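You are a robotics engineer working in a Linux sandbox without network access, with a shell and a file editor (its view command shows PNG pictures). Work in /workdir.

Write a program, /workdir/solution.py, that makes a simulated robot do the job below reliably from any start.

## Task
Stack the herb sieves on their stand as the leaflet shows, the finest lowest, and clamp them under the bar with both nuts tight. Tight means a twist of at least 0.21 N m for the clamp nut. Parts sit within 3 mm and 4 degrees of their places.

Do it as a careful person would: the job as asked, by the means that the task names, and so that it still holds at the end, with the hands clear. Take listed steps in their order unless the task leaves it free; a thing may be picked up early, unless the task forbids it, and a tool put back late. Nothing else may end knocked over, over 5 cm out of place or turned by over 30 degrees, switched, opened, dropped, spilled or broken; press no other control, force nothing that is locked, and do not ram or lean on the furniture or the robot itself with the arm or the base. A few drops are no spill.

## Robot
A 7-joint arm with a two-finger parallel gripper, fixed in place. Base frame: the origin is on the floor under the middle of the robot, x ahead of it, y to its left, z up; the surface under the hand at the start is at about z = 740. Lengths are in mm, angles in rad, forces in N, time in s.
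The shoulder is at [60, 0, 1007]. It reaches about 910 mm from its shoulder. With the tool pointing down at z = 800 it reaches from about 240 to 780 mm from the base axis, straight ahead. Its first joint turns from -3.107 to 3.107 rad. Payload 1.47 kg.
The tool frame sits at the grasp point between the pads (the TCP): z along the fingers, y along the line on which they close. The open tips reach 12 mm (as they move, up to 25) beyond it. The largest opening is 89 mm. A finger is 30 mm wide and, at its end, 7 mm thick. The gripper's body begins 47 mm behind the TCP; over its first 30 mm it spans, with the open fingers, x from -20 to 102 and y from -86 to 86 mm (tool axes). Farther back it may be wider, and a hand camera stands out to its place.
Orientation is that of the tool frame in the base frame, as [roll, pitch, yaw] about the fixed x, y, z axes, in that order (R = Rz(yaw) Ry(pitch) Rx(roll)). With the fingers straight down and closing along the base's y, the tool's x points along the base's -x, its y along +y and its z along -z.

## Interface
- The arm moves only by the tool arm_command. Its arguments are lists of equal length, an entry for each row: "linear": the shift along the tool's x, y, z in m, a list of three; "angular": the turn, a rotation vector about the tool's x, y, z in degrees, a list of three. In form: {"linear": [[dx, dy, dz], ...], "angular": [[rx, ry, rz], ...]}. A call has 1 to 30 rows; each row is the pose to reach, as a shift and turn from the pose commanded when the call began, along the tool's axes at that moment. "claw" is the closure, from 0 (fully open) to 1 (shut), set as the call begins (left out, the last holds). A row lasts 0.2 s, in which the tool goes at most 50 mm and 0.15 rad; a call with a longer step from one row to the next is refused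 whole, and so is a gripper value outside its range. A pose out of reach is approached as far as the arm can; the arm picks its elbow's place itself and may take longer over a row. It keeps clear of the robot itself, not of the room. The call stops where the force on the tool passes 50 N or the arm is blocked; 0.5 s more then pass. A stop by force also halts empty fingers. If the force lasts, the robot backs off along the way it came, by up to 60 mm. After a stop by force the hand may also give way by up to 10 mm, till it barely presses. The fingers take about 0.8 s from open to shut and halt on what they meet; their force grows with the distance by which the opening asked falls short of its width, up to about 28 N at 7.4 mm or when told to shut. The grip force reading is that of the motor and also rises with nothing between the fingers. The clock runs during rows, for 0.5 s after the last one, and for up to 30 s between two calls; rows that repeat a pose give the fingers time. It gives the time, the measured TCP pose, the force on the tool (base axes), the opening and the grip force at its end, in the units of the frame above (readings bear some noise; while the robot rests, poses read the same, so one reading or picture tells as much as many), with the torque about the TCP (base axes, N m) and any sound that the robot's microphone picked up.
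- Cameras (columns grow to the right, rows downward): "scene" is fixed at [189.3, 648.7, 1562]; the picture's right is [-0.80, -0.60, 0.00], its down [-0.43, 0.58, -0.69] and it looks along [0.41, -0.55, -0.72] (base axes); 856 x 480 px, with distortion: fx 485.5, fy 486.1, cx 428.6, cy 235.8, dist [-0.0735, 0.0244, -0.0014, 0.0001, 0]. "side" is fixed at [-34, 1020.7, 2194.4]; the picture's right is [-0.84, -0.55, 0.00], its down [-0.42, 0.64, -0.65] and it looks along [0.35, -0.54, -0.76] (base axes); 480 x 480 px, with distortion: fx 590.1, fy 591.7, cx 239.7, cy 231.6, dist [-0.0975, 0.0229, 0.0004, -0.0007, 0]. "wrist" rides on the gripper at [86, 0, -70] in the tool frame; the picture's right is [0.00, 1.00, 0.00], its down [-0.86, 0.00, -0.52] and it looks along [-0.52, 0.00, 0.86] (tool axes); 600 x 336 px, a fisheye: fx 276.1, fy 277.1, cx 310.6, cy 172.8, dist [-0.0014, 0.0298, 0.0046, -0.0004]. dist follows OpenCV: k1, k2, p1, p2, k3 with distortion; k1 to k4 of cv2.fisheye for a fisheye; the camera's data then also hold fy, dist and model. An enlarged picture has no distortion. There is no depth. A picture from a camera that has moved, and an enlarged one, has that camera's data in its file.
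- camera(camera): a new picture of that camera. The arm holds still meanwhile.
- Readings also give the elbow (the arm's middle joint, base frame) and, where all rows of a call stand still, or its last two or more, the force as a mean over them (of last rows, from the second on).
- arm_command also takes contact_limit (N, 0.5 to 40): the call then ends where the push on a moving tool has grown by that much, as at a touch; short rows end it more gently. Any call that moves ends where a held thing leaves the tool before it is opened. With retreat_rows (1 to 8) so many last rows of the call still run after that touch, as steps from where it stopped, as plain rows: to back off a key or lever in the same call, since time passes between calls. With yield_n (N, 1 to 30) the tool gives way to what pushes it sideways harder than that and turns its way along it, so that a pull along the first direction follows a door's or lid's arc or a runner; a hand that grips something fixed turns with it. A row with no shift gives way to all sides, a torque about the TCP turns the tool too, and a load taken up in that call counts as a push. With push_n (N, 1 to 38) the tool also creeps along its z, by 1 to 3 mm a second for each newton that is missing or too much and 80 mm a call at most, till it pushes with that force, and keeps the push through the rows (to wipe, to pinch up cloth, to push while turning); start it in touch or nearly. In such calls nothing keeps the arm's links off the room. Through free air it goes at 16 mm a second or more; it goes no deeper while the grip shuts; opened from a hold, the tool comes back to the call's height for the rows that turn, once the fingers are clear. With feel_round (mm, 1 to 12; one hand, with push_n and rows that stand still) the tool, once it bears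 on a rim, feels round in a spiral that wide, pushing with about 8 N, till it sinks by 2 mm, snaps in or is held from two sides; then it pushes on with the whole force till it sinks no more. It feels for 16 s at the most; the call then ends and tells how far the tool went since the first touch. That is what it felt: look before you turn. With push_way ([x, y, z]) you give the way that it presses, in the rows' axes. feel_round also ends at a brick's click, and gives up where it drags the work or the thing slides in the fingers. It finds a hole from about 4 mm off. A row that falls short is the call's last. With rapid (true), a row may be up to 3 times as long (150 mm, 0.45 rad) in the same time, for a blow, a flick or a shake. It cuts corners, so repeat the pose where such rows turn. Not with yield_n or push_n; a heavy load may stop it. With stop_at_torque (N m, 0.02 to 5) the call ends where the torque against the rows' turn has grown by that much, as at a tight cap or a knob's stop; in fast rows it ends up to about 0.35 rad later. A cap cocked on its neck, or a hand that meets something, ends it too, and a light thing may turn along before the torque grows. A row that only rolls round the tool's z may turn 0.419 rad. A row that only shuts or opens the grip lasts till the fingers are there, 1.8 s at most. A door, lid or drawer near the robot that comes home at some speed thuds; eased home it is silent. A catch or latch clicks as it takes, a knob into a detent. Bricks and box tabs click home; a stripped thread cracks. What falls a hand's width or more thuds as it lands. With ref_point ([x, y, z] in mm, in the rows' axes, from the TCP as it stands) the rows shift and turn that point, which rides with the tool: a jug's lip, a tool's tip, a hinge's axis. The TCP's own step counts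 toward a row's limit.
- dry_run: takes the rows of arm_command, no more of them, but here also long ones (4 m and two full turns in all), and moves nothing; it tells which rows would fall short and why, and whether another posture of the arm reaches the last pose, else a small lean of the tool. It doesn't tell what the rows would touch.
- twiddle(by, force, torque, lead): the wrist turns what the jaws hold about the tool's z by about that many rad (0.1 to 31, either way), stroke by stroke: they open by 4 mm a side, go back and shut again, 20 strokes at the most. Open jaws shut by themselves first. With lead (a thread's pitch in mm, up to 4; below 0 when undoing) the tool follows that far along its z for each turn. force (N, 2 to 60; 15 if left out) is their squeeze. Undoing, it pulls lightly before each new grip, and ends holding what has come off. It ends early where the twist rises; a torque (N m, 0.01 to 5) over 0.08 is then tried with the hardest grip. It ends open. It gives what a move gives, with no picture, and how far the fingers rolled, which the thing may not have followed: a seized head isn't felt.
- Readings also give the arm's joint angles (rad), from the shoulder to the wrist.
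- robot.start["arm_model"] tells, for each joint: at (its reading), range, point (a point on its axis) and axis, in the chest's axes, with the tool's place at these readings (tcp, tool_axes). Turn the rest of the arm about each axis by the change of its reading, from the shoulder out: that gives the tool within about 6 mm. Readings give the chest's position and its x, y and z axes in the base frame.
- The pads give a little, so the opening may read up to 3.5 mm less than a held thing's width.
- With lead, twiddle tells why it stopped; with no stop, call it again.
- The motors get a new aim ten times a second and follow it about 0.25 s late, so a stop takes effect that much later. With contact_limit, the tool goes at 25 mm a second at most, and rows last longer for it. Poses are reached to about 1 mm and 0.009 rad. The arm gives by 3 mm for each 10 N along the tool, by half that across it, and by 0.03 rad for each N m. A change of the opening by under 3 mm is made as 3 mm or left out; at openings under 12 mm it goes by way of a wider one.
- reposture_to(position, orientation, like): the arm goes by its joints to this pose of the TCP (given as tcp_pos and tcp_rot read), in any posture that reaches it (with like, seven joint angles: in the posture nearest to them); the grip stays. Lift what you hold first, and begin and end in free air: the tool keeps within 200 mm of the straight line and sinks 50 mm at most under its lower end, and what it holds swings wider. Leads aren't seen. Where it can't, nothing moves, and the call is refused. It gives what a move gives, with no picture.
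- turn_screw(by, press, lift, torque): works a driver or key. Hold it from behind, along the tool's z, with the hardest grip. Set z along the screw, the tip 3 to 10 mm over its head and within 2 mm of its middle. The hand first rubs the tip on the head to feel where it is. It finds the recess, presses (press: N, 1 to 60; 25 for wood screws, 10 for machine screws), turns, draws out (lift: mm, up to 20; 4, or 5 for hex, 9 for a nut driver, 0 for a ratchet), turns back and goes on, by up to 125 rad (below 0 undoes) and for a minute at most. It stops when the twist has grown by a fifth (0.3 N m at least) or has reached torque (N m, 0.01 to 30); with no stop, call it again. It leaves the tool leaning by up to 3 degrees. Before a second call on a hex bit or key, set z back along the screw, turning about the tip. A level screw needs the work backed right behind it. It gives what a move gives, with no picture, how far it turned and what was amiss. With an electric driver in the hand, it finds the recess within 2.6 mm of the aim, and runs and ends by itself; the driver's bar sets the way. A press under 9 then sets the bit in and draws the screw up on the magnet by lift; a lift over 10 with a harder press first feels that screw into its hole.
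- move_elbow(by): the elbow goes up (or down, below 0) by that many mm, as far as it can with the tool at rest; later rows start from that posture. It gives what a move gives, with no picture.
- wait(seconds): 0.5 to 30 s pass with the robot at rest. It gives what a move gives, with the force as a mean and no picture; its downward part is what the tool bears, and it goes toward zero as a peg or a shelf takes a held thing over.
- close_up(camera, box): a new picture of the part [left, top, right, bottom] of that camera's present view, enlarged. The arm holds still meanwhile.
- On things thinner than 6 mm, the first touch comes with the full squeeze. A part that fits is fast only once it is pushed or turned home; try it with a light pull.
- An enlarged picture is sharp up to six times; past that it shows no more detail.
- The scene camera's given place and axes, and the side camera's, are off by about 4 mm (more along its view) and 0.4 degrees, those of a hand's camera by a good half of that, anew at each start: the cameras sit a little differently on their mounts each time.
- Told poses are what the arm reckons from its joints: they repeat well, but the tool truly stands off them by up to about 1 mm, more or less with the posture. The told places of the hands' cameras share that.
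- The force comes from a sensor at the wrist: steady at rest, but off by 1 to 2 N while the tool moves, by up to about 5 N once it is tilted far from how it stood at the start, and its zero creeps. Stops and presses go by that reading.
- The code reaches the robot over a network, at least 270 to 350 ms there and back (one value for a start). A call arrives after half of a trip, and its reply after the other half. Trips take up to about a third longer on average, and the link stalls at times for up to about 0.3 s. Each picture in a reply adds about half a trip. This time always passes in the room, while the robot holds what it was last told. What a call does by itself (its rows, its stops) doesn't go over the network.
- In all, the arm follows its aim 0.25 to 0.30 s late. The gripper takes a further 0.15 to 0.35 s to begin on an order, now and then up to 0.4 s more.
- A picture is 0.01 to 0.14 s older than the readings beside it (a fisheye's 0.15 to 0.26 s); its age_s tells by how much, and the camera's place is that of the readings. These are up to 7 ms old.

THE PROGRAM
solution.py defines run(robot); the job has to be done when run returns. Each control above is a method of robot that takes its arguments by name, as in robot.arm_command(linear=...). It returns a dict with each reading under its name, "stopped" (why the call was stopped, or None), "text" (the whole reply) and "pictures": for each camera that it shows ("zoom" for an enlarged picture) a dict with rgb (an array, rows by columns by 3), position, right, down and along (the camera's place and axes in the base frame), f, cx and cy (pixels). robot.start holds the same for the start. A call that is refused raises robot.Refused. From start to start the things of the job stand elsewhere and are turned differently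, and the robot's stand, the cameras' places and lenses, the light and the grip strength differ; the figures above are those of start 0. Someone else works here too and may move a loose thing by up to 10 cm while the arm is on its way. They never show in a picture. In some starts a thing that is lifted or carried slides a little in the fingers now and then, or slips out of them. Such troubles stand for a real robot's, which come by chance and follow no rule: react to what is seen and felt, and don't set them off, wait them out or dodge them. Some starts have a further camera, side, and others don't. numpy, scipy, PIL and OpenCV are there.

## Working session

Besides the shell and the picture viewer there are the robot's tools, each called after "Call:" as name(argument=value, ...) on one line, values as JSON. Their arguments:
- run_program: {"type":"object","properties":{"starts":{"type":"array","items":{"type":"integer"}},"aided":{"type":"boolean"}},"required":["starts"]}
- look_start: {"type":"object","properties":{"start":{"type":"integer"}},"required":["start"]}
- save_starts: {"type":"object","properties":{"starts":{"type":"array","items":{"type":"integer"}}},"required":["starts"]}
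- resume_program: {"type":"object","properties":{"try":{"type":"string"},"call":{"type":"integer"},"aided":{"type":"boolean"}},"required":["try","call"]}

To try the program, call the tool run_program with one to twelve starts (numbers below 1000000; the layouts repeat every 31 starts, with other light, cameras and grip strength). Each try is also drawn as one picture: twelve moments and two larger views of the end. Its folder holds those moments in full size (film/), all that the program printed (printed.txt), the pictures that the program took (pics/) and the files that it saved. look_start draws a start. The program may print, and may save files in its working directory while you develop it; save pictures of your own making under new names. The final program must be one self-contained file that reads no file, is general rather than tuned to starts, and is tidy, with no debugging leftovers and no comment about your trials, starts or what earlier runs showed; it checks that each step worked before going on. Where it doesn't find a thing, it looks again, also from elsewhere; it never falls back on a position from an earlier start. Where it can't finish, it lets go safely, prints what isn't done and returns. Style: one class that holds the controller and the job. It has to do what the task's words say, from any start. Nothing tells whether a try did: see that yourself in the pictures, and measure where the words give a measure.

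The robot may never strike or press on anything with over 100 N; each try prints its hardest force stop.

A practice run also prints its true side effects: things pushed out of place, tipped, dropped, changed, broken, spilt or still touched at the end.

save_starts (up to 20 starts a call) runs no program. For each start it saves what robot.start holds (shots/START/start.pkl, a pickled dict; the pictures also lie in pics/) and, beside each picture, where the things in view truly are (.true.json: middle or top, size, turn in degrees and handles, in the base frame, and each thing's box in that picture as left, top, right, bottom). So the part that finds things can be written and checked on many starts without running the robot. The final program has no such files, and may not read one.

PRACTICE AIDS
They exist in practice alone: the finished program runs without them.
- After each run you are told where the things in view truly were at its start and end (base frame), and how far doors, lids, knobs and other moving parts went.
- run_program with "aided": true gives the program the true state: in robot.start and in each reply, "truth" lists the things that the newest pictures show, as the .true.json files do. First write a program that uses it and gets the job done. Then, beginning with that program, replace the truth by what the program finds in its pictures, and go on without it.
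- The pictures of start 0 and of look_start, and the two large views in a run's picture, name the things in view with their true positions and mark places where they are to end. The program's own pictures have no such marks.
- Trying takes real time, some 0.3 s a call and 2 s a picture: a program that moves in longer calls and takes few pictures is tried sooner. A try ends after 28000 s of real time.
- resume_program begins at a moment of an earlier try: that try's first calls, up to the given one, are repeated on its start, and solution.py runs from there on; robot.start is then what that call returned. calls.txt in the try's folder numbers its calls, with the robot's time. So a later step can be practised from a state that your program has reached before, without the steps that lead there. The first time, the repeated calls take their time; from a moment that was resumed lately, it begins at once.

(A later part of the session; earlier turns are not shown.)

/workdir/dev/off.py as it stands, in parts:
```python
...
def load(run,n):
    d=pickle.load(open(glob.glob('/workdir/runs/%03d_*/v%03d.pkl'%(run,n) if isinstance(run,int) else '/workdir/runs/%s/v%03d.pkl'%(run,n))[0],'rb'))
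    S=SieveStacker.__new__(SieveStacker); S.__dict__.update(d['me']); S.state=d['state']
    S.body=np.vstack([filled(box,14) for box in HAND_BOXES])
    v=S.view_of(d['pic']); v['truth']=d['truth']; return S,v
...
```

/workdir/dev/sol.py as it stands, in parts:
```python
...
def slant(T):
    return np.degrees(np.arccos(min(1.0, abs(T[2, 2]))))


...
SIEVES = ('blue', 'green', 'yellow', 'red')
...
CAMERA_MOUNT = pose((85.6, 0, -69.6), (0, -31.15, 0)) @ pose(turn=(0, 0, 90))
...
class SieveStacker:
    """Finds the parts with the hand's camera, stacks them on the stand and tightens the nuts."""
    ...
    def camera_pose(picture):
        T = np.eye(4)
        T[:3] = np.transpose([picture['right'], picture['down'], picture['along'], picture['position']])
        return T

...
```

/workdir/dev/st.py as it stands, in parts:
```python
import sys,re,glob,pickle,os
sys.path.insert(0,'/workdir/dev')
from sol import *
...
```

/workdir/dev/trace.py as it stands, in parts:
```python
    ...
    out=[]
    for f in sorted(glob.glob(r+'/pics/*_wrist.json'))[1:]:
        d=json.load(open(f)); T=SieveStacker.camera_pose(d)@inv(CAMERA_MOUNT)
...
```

View /tmp/m1.png

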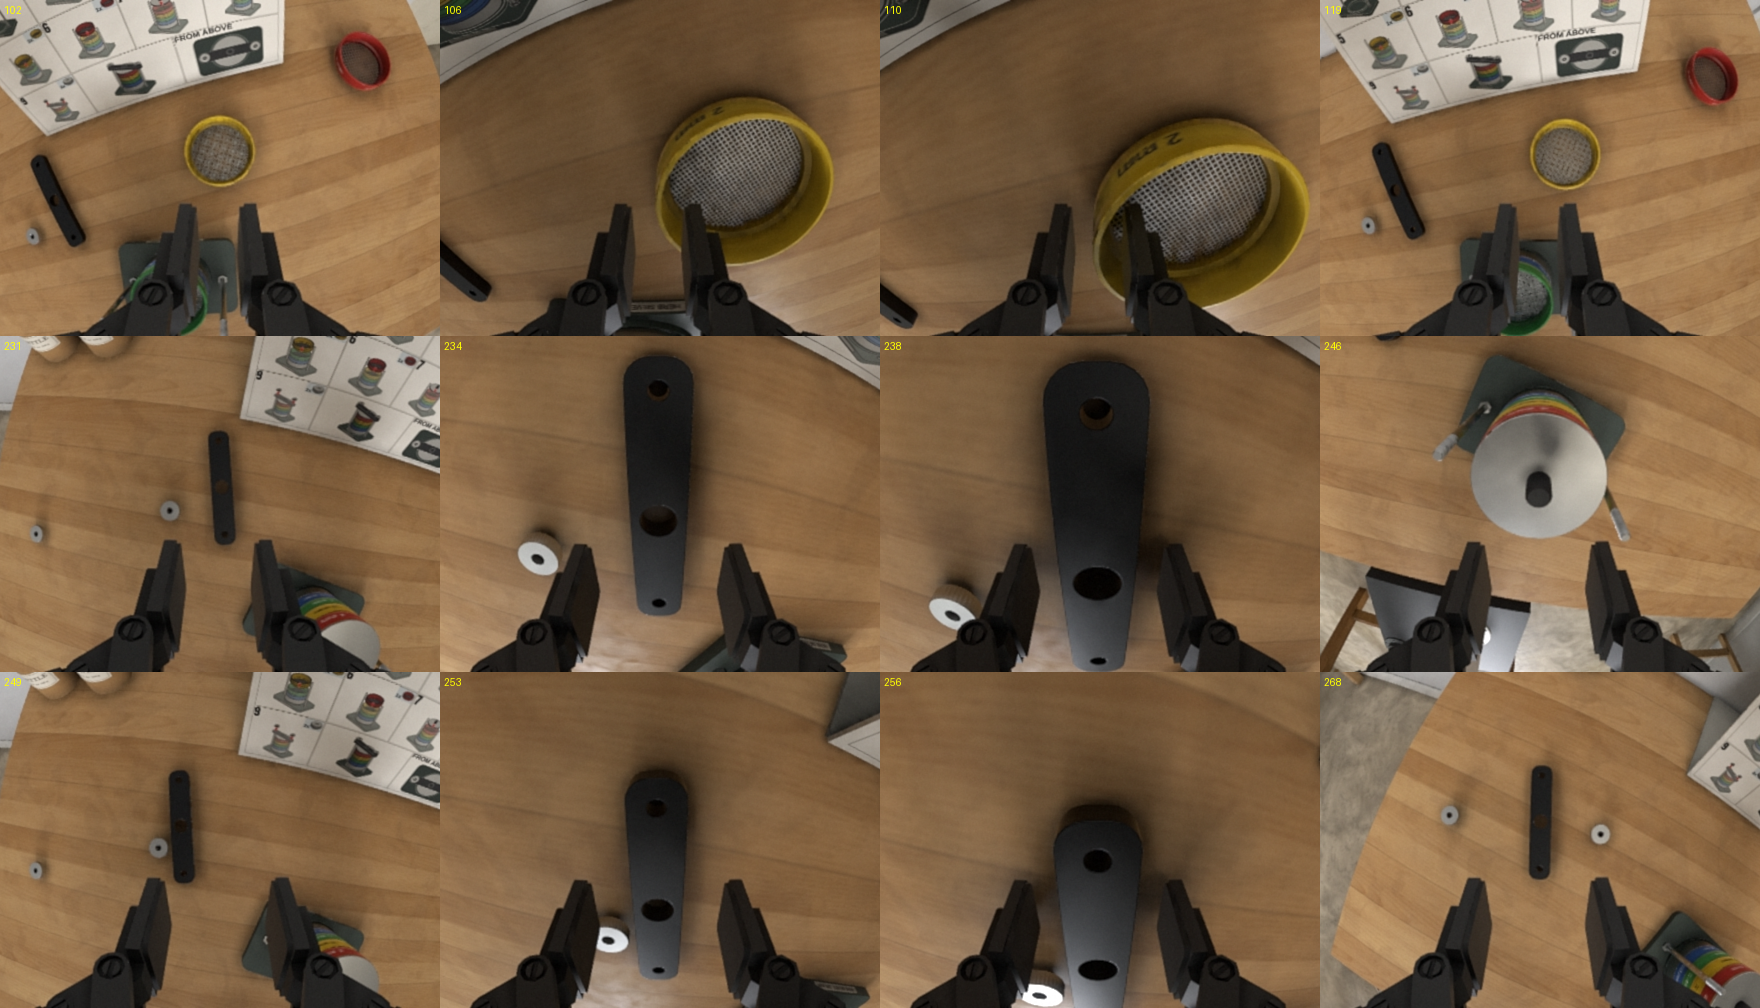

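View /tmp/m2.png

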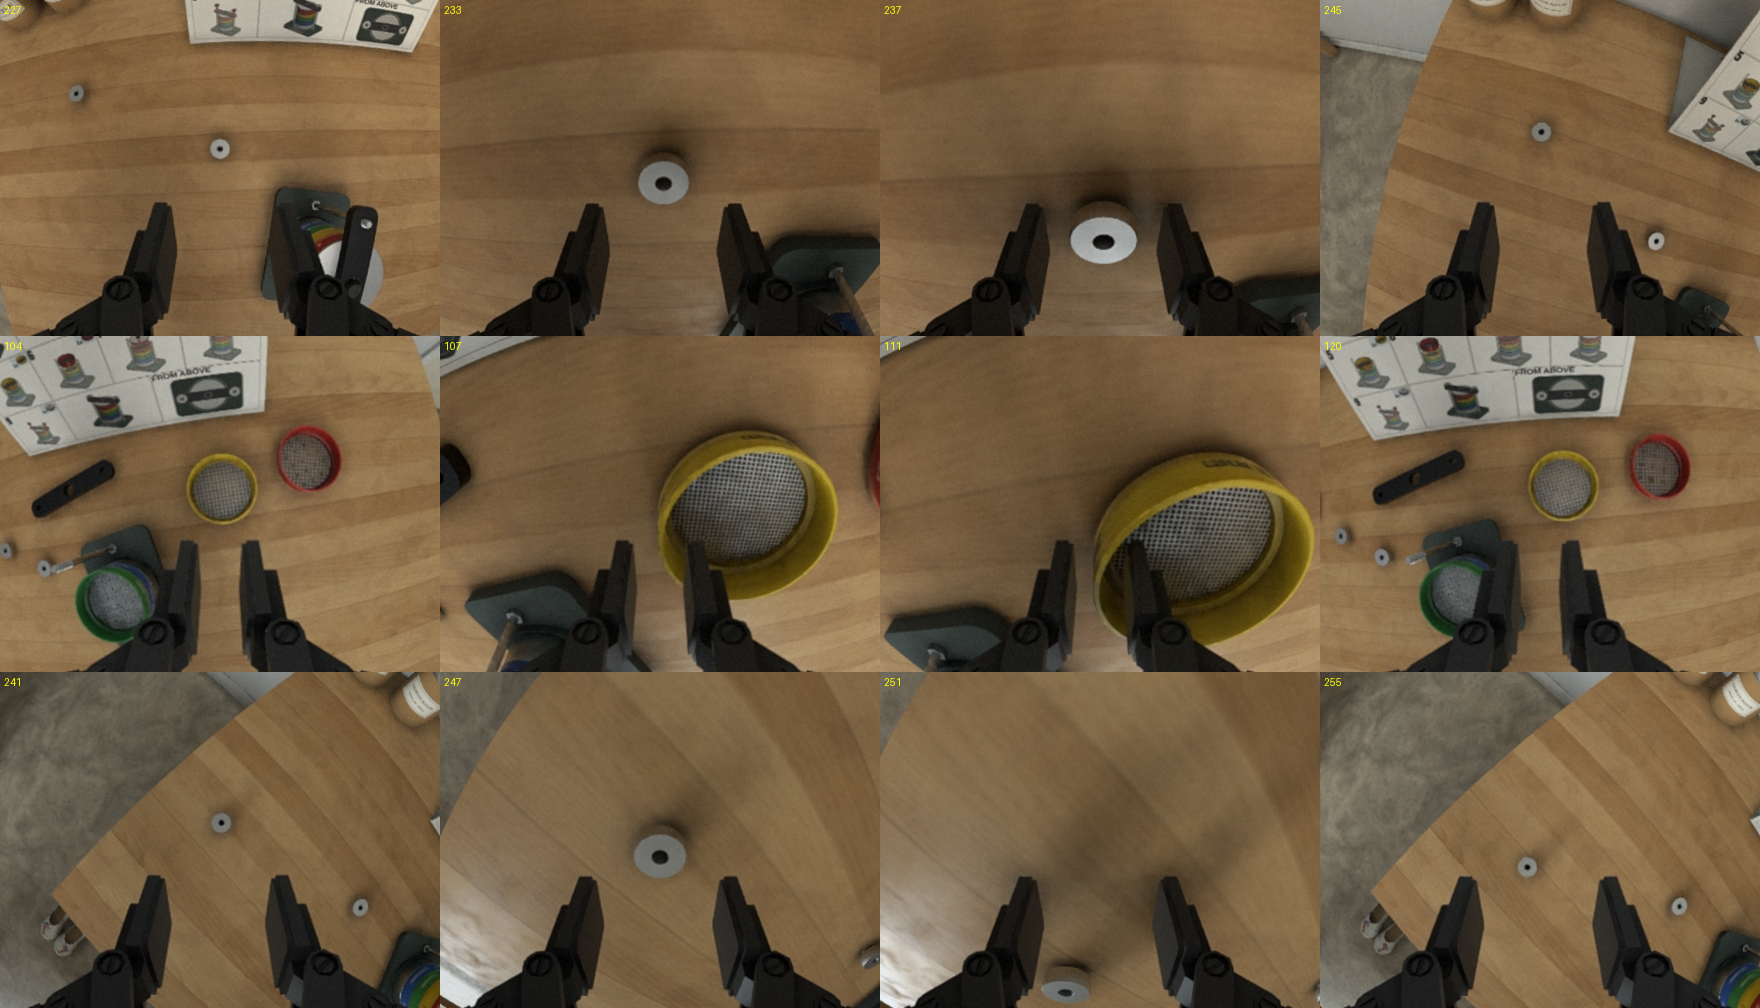

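```bash
cd /workdir && cat > /tmp/mesh.py <<'E'
import sys,glob,json,os
sys.path.insert(0,'/workdir/dev')
from sol import *
from PIL import Image, ImageDraw
runs=sorted(glob.glob('runs/033_*'))+sorted(glob.glob('runs/026_*'))
tiles=[]
for r in runs:
    got={}
    for f in sorted(glob.glob(r+'/pics/*_wrist.json'))[1:]:
        d=json.load(open(f)); T=SieveStacker.camera_pose(d)@inv(CAMERA_MOUNT)
        if T[2,3]>800 or slant(T)>5: continue
        im=np.array(Image.open(f.replace('.json','.png')).convert('RGB'))
        hsv=cv2.cvtColor(im,cv2.COLOR_RGB2HSV).astype(int); h,s=hsv[...,0],hsv[...,1]
        m=dict(blue=(h>100)&(h<125)&(s>110),green=(h>50)&(h<85)&(s>110),yellow=(h>21)&(h<32)&(s>190),red=((h<5)|(h>172))&(s>170))
        k=max(m,key=lambda k:m[k].sum())
        if m[k].sum()>5000 and k not in got:
            ys,xs=np.nonzero(m[k]); cx=int(np.median(xs)); cx=415 if cx>310 else 205
            got[k]=im[165:235,cx-35:cx+35]
    tiles.append((os.path.basename(r),got))
W=140
out=Image.new('RGB',(W*12,(W*4+14)*2))
for i,(n,g) in enumerate(tiles):
    x,y=W*(i%12),(W*4+14)*(i//12)
    ImageDraw.Draw(out).text((x+2,y+1),n,fill=(255,255,0))
    for j,k in enumerate(SIEVES):
        if k in g: out.paste(Image.fromarray(g[k]).resize((W-2,W-2),Image.LANCZOS),(x,y+14+W*j))
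out.save('/tmp/mesh.png')
E
python3 /tmp/mesh.py; cmp solution.py dev/sol.py && cmp solution.py runs/033_start1012/solution.py && echo same; grep -nE "open\(|import os|pickle|truth|start ?[0-9]" solution.py
```

```text
same
```

View /tmp/mesh.png

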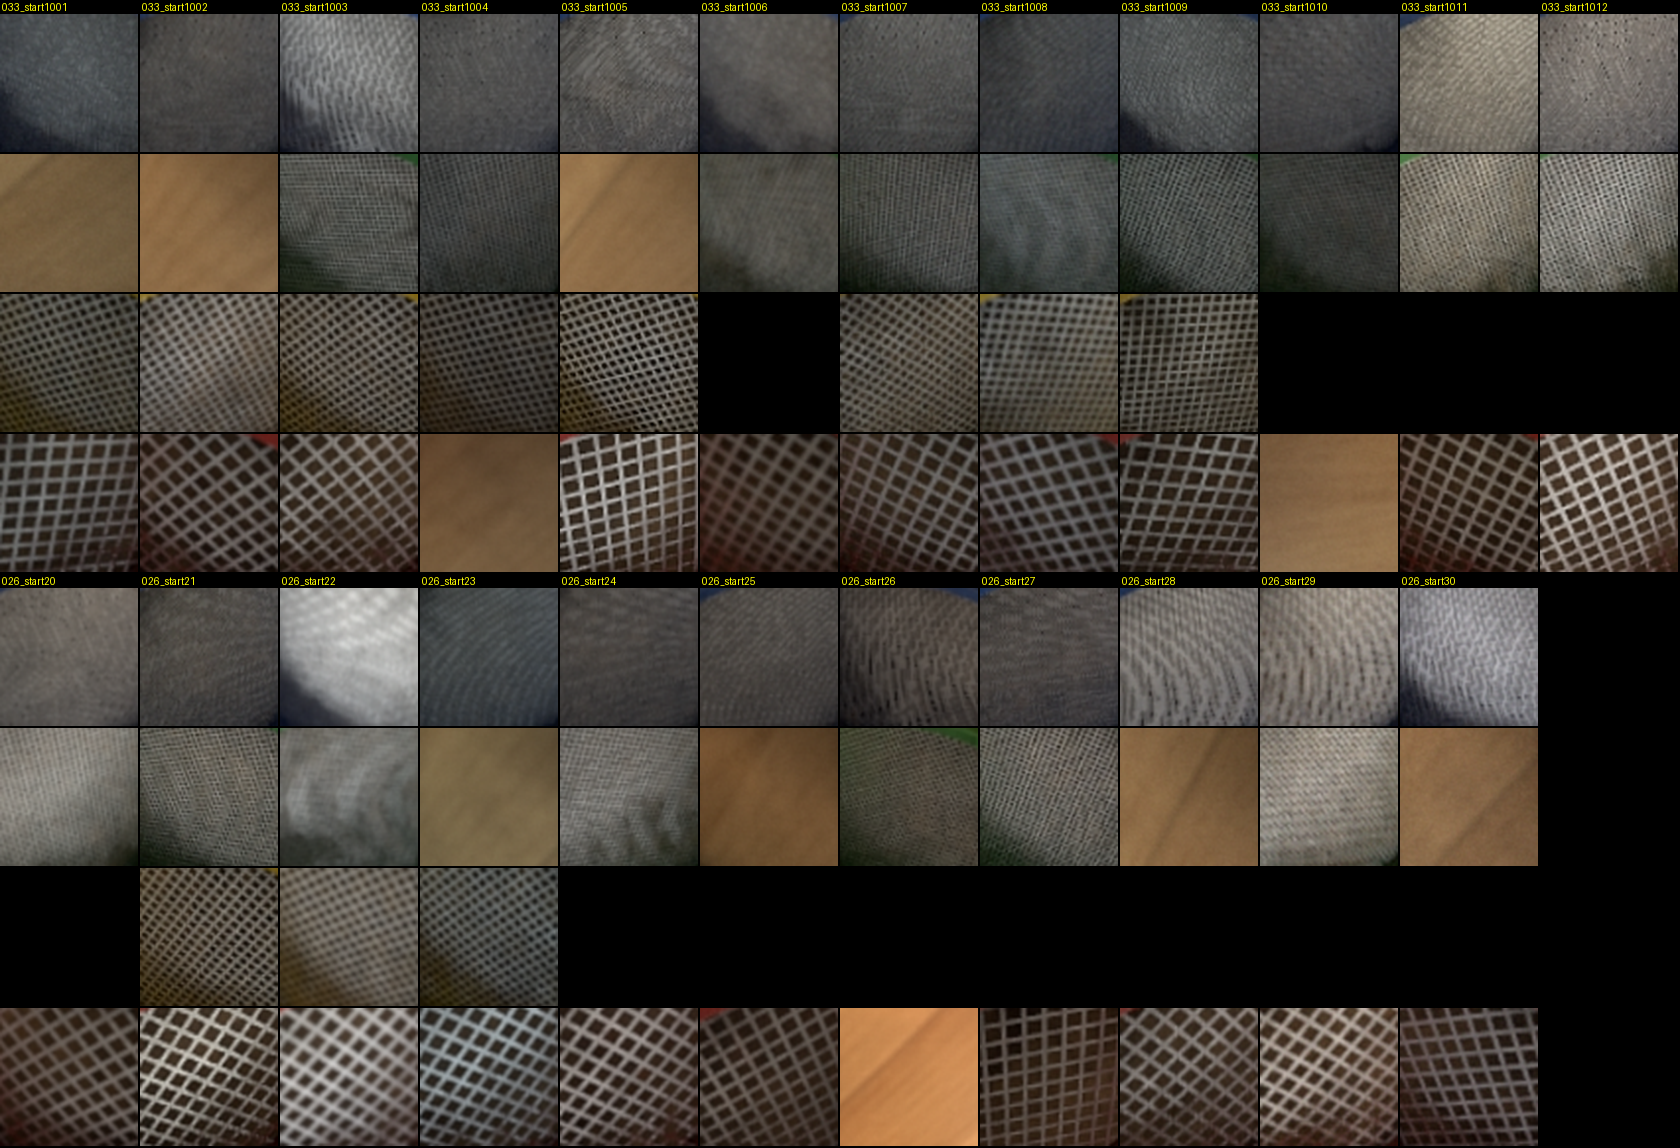

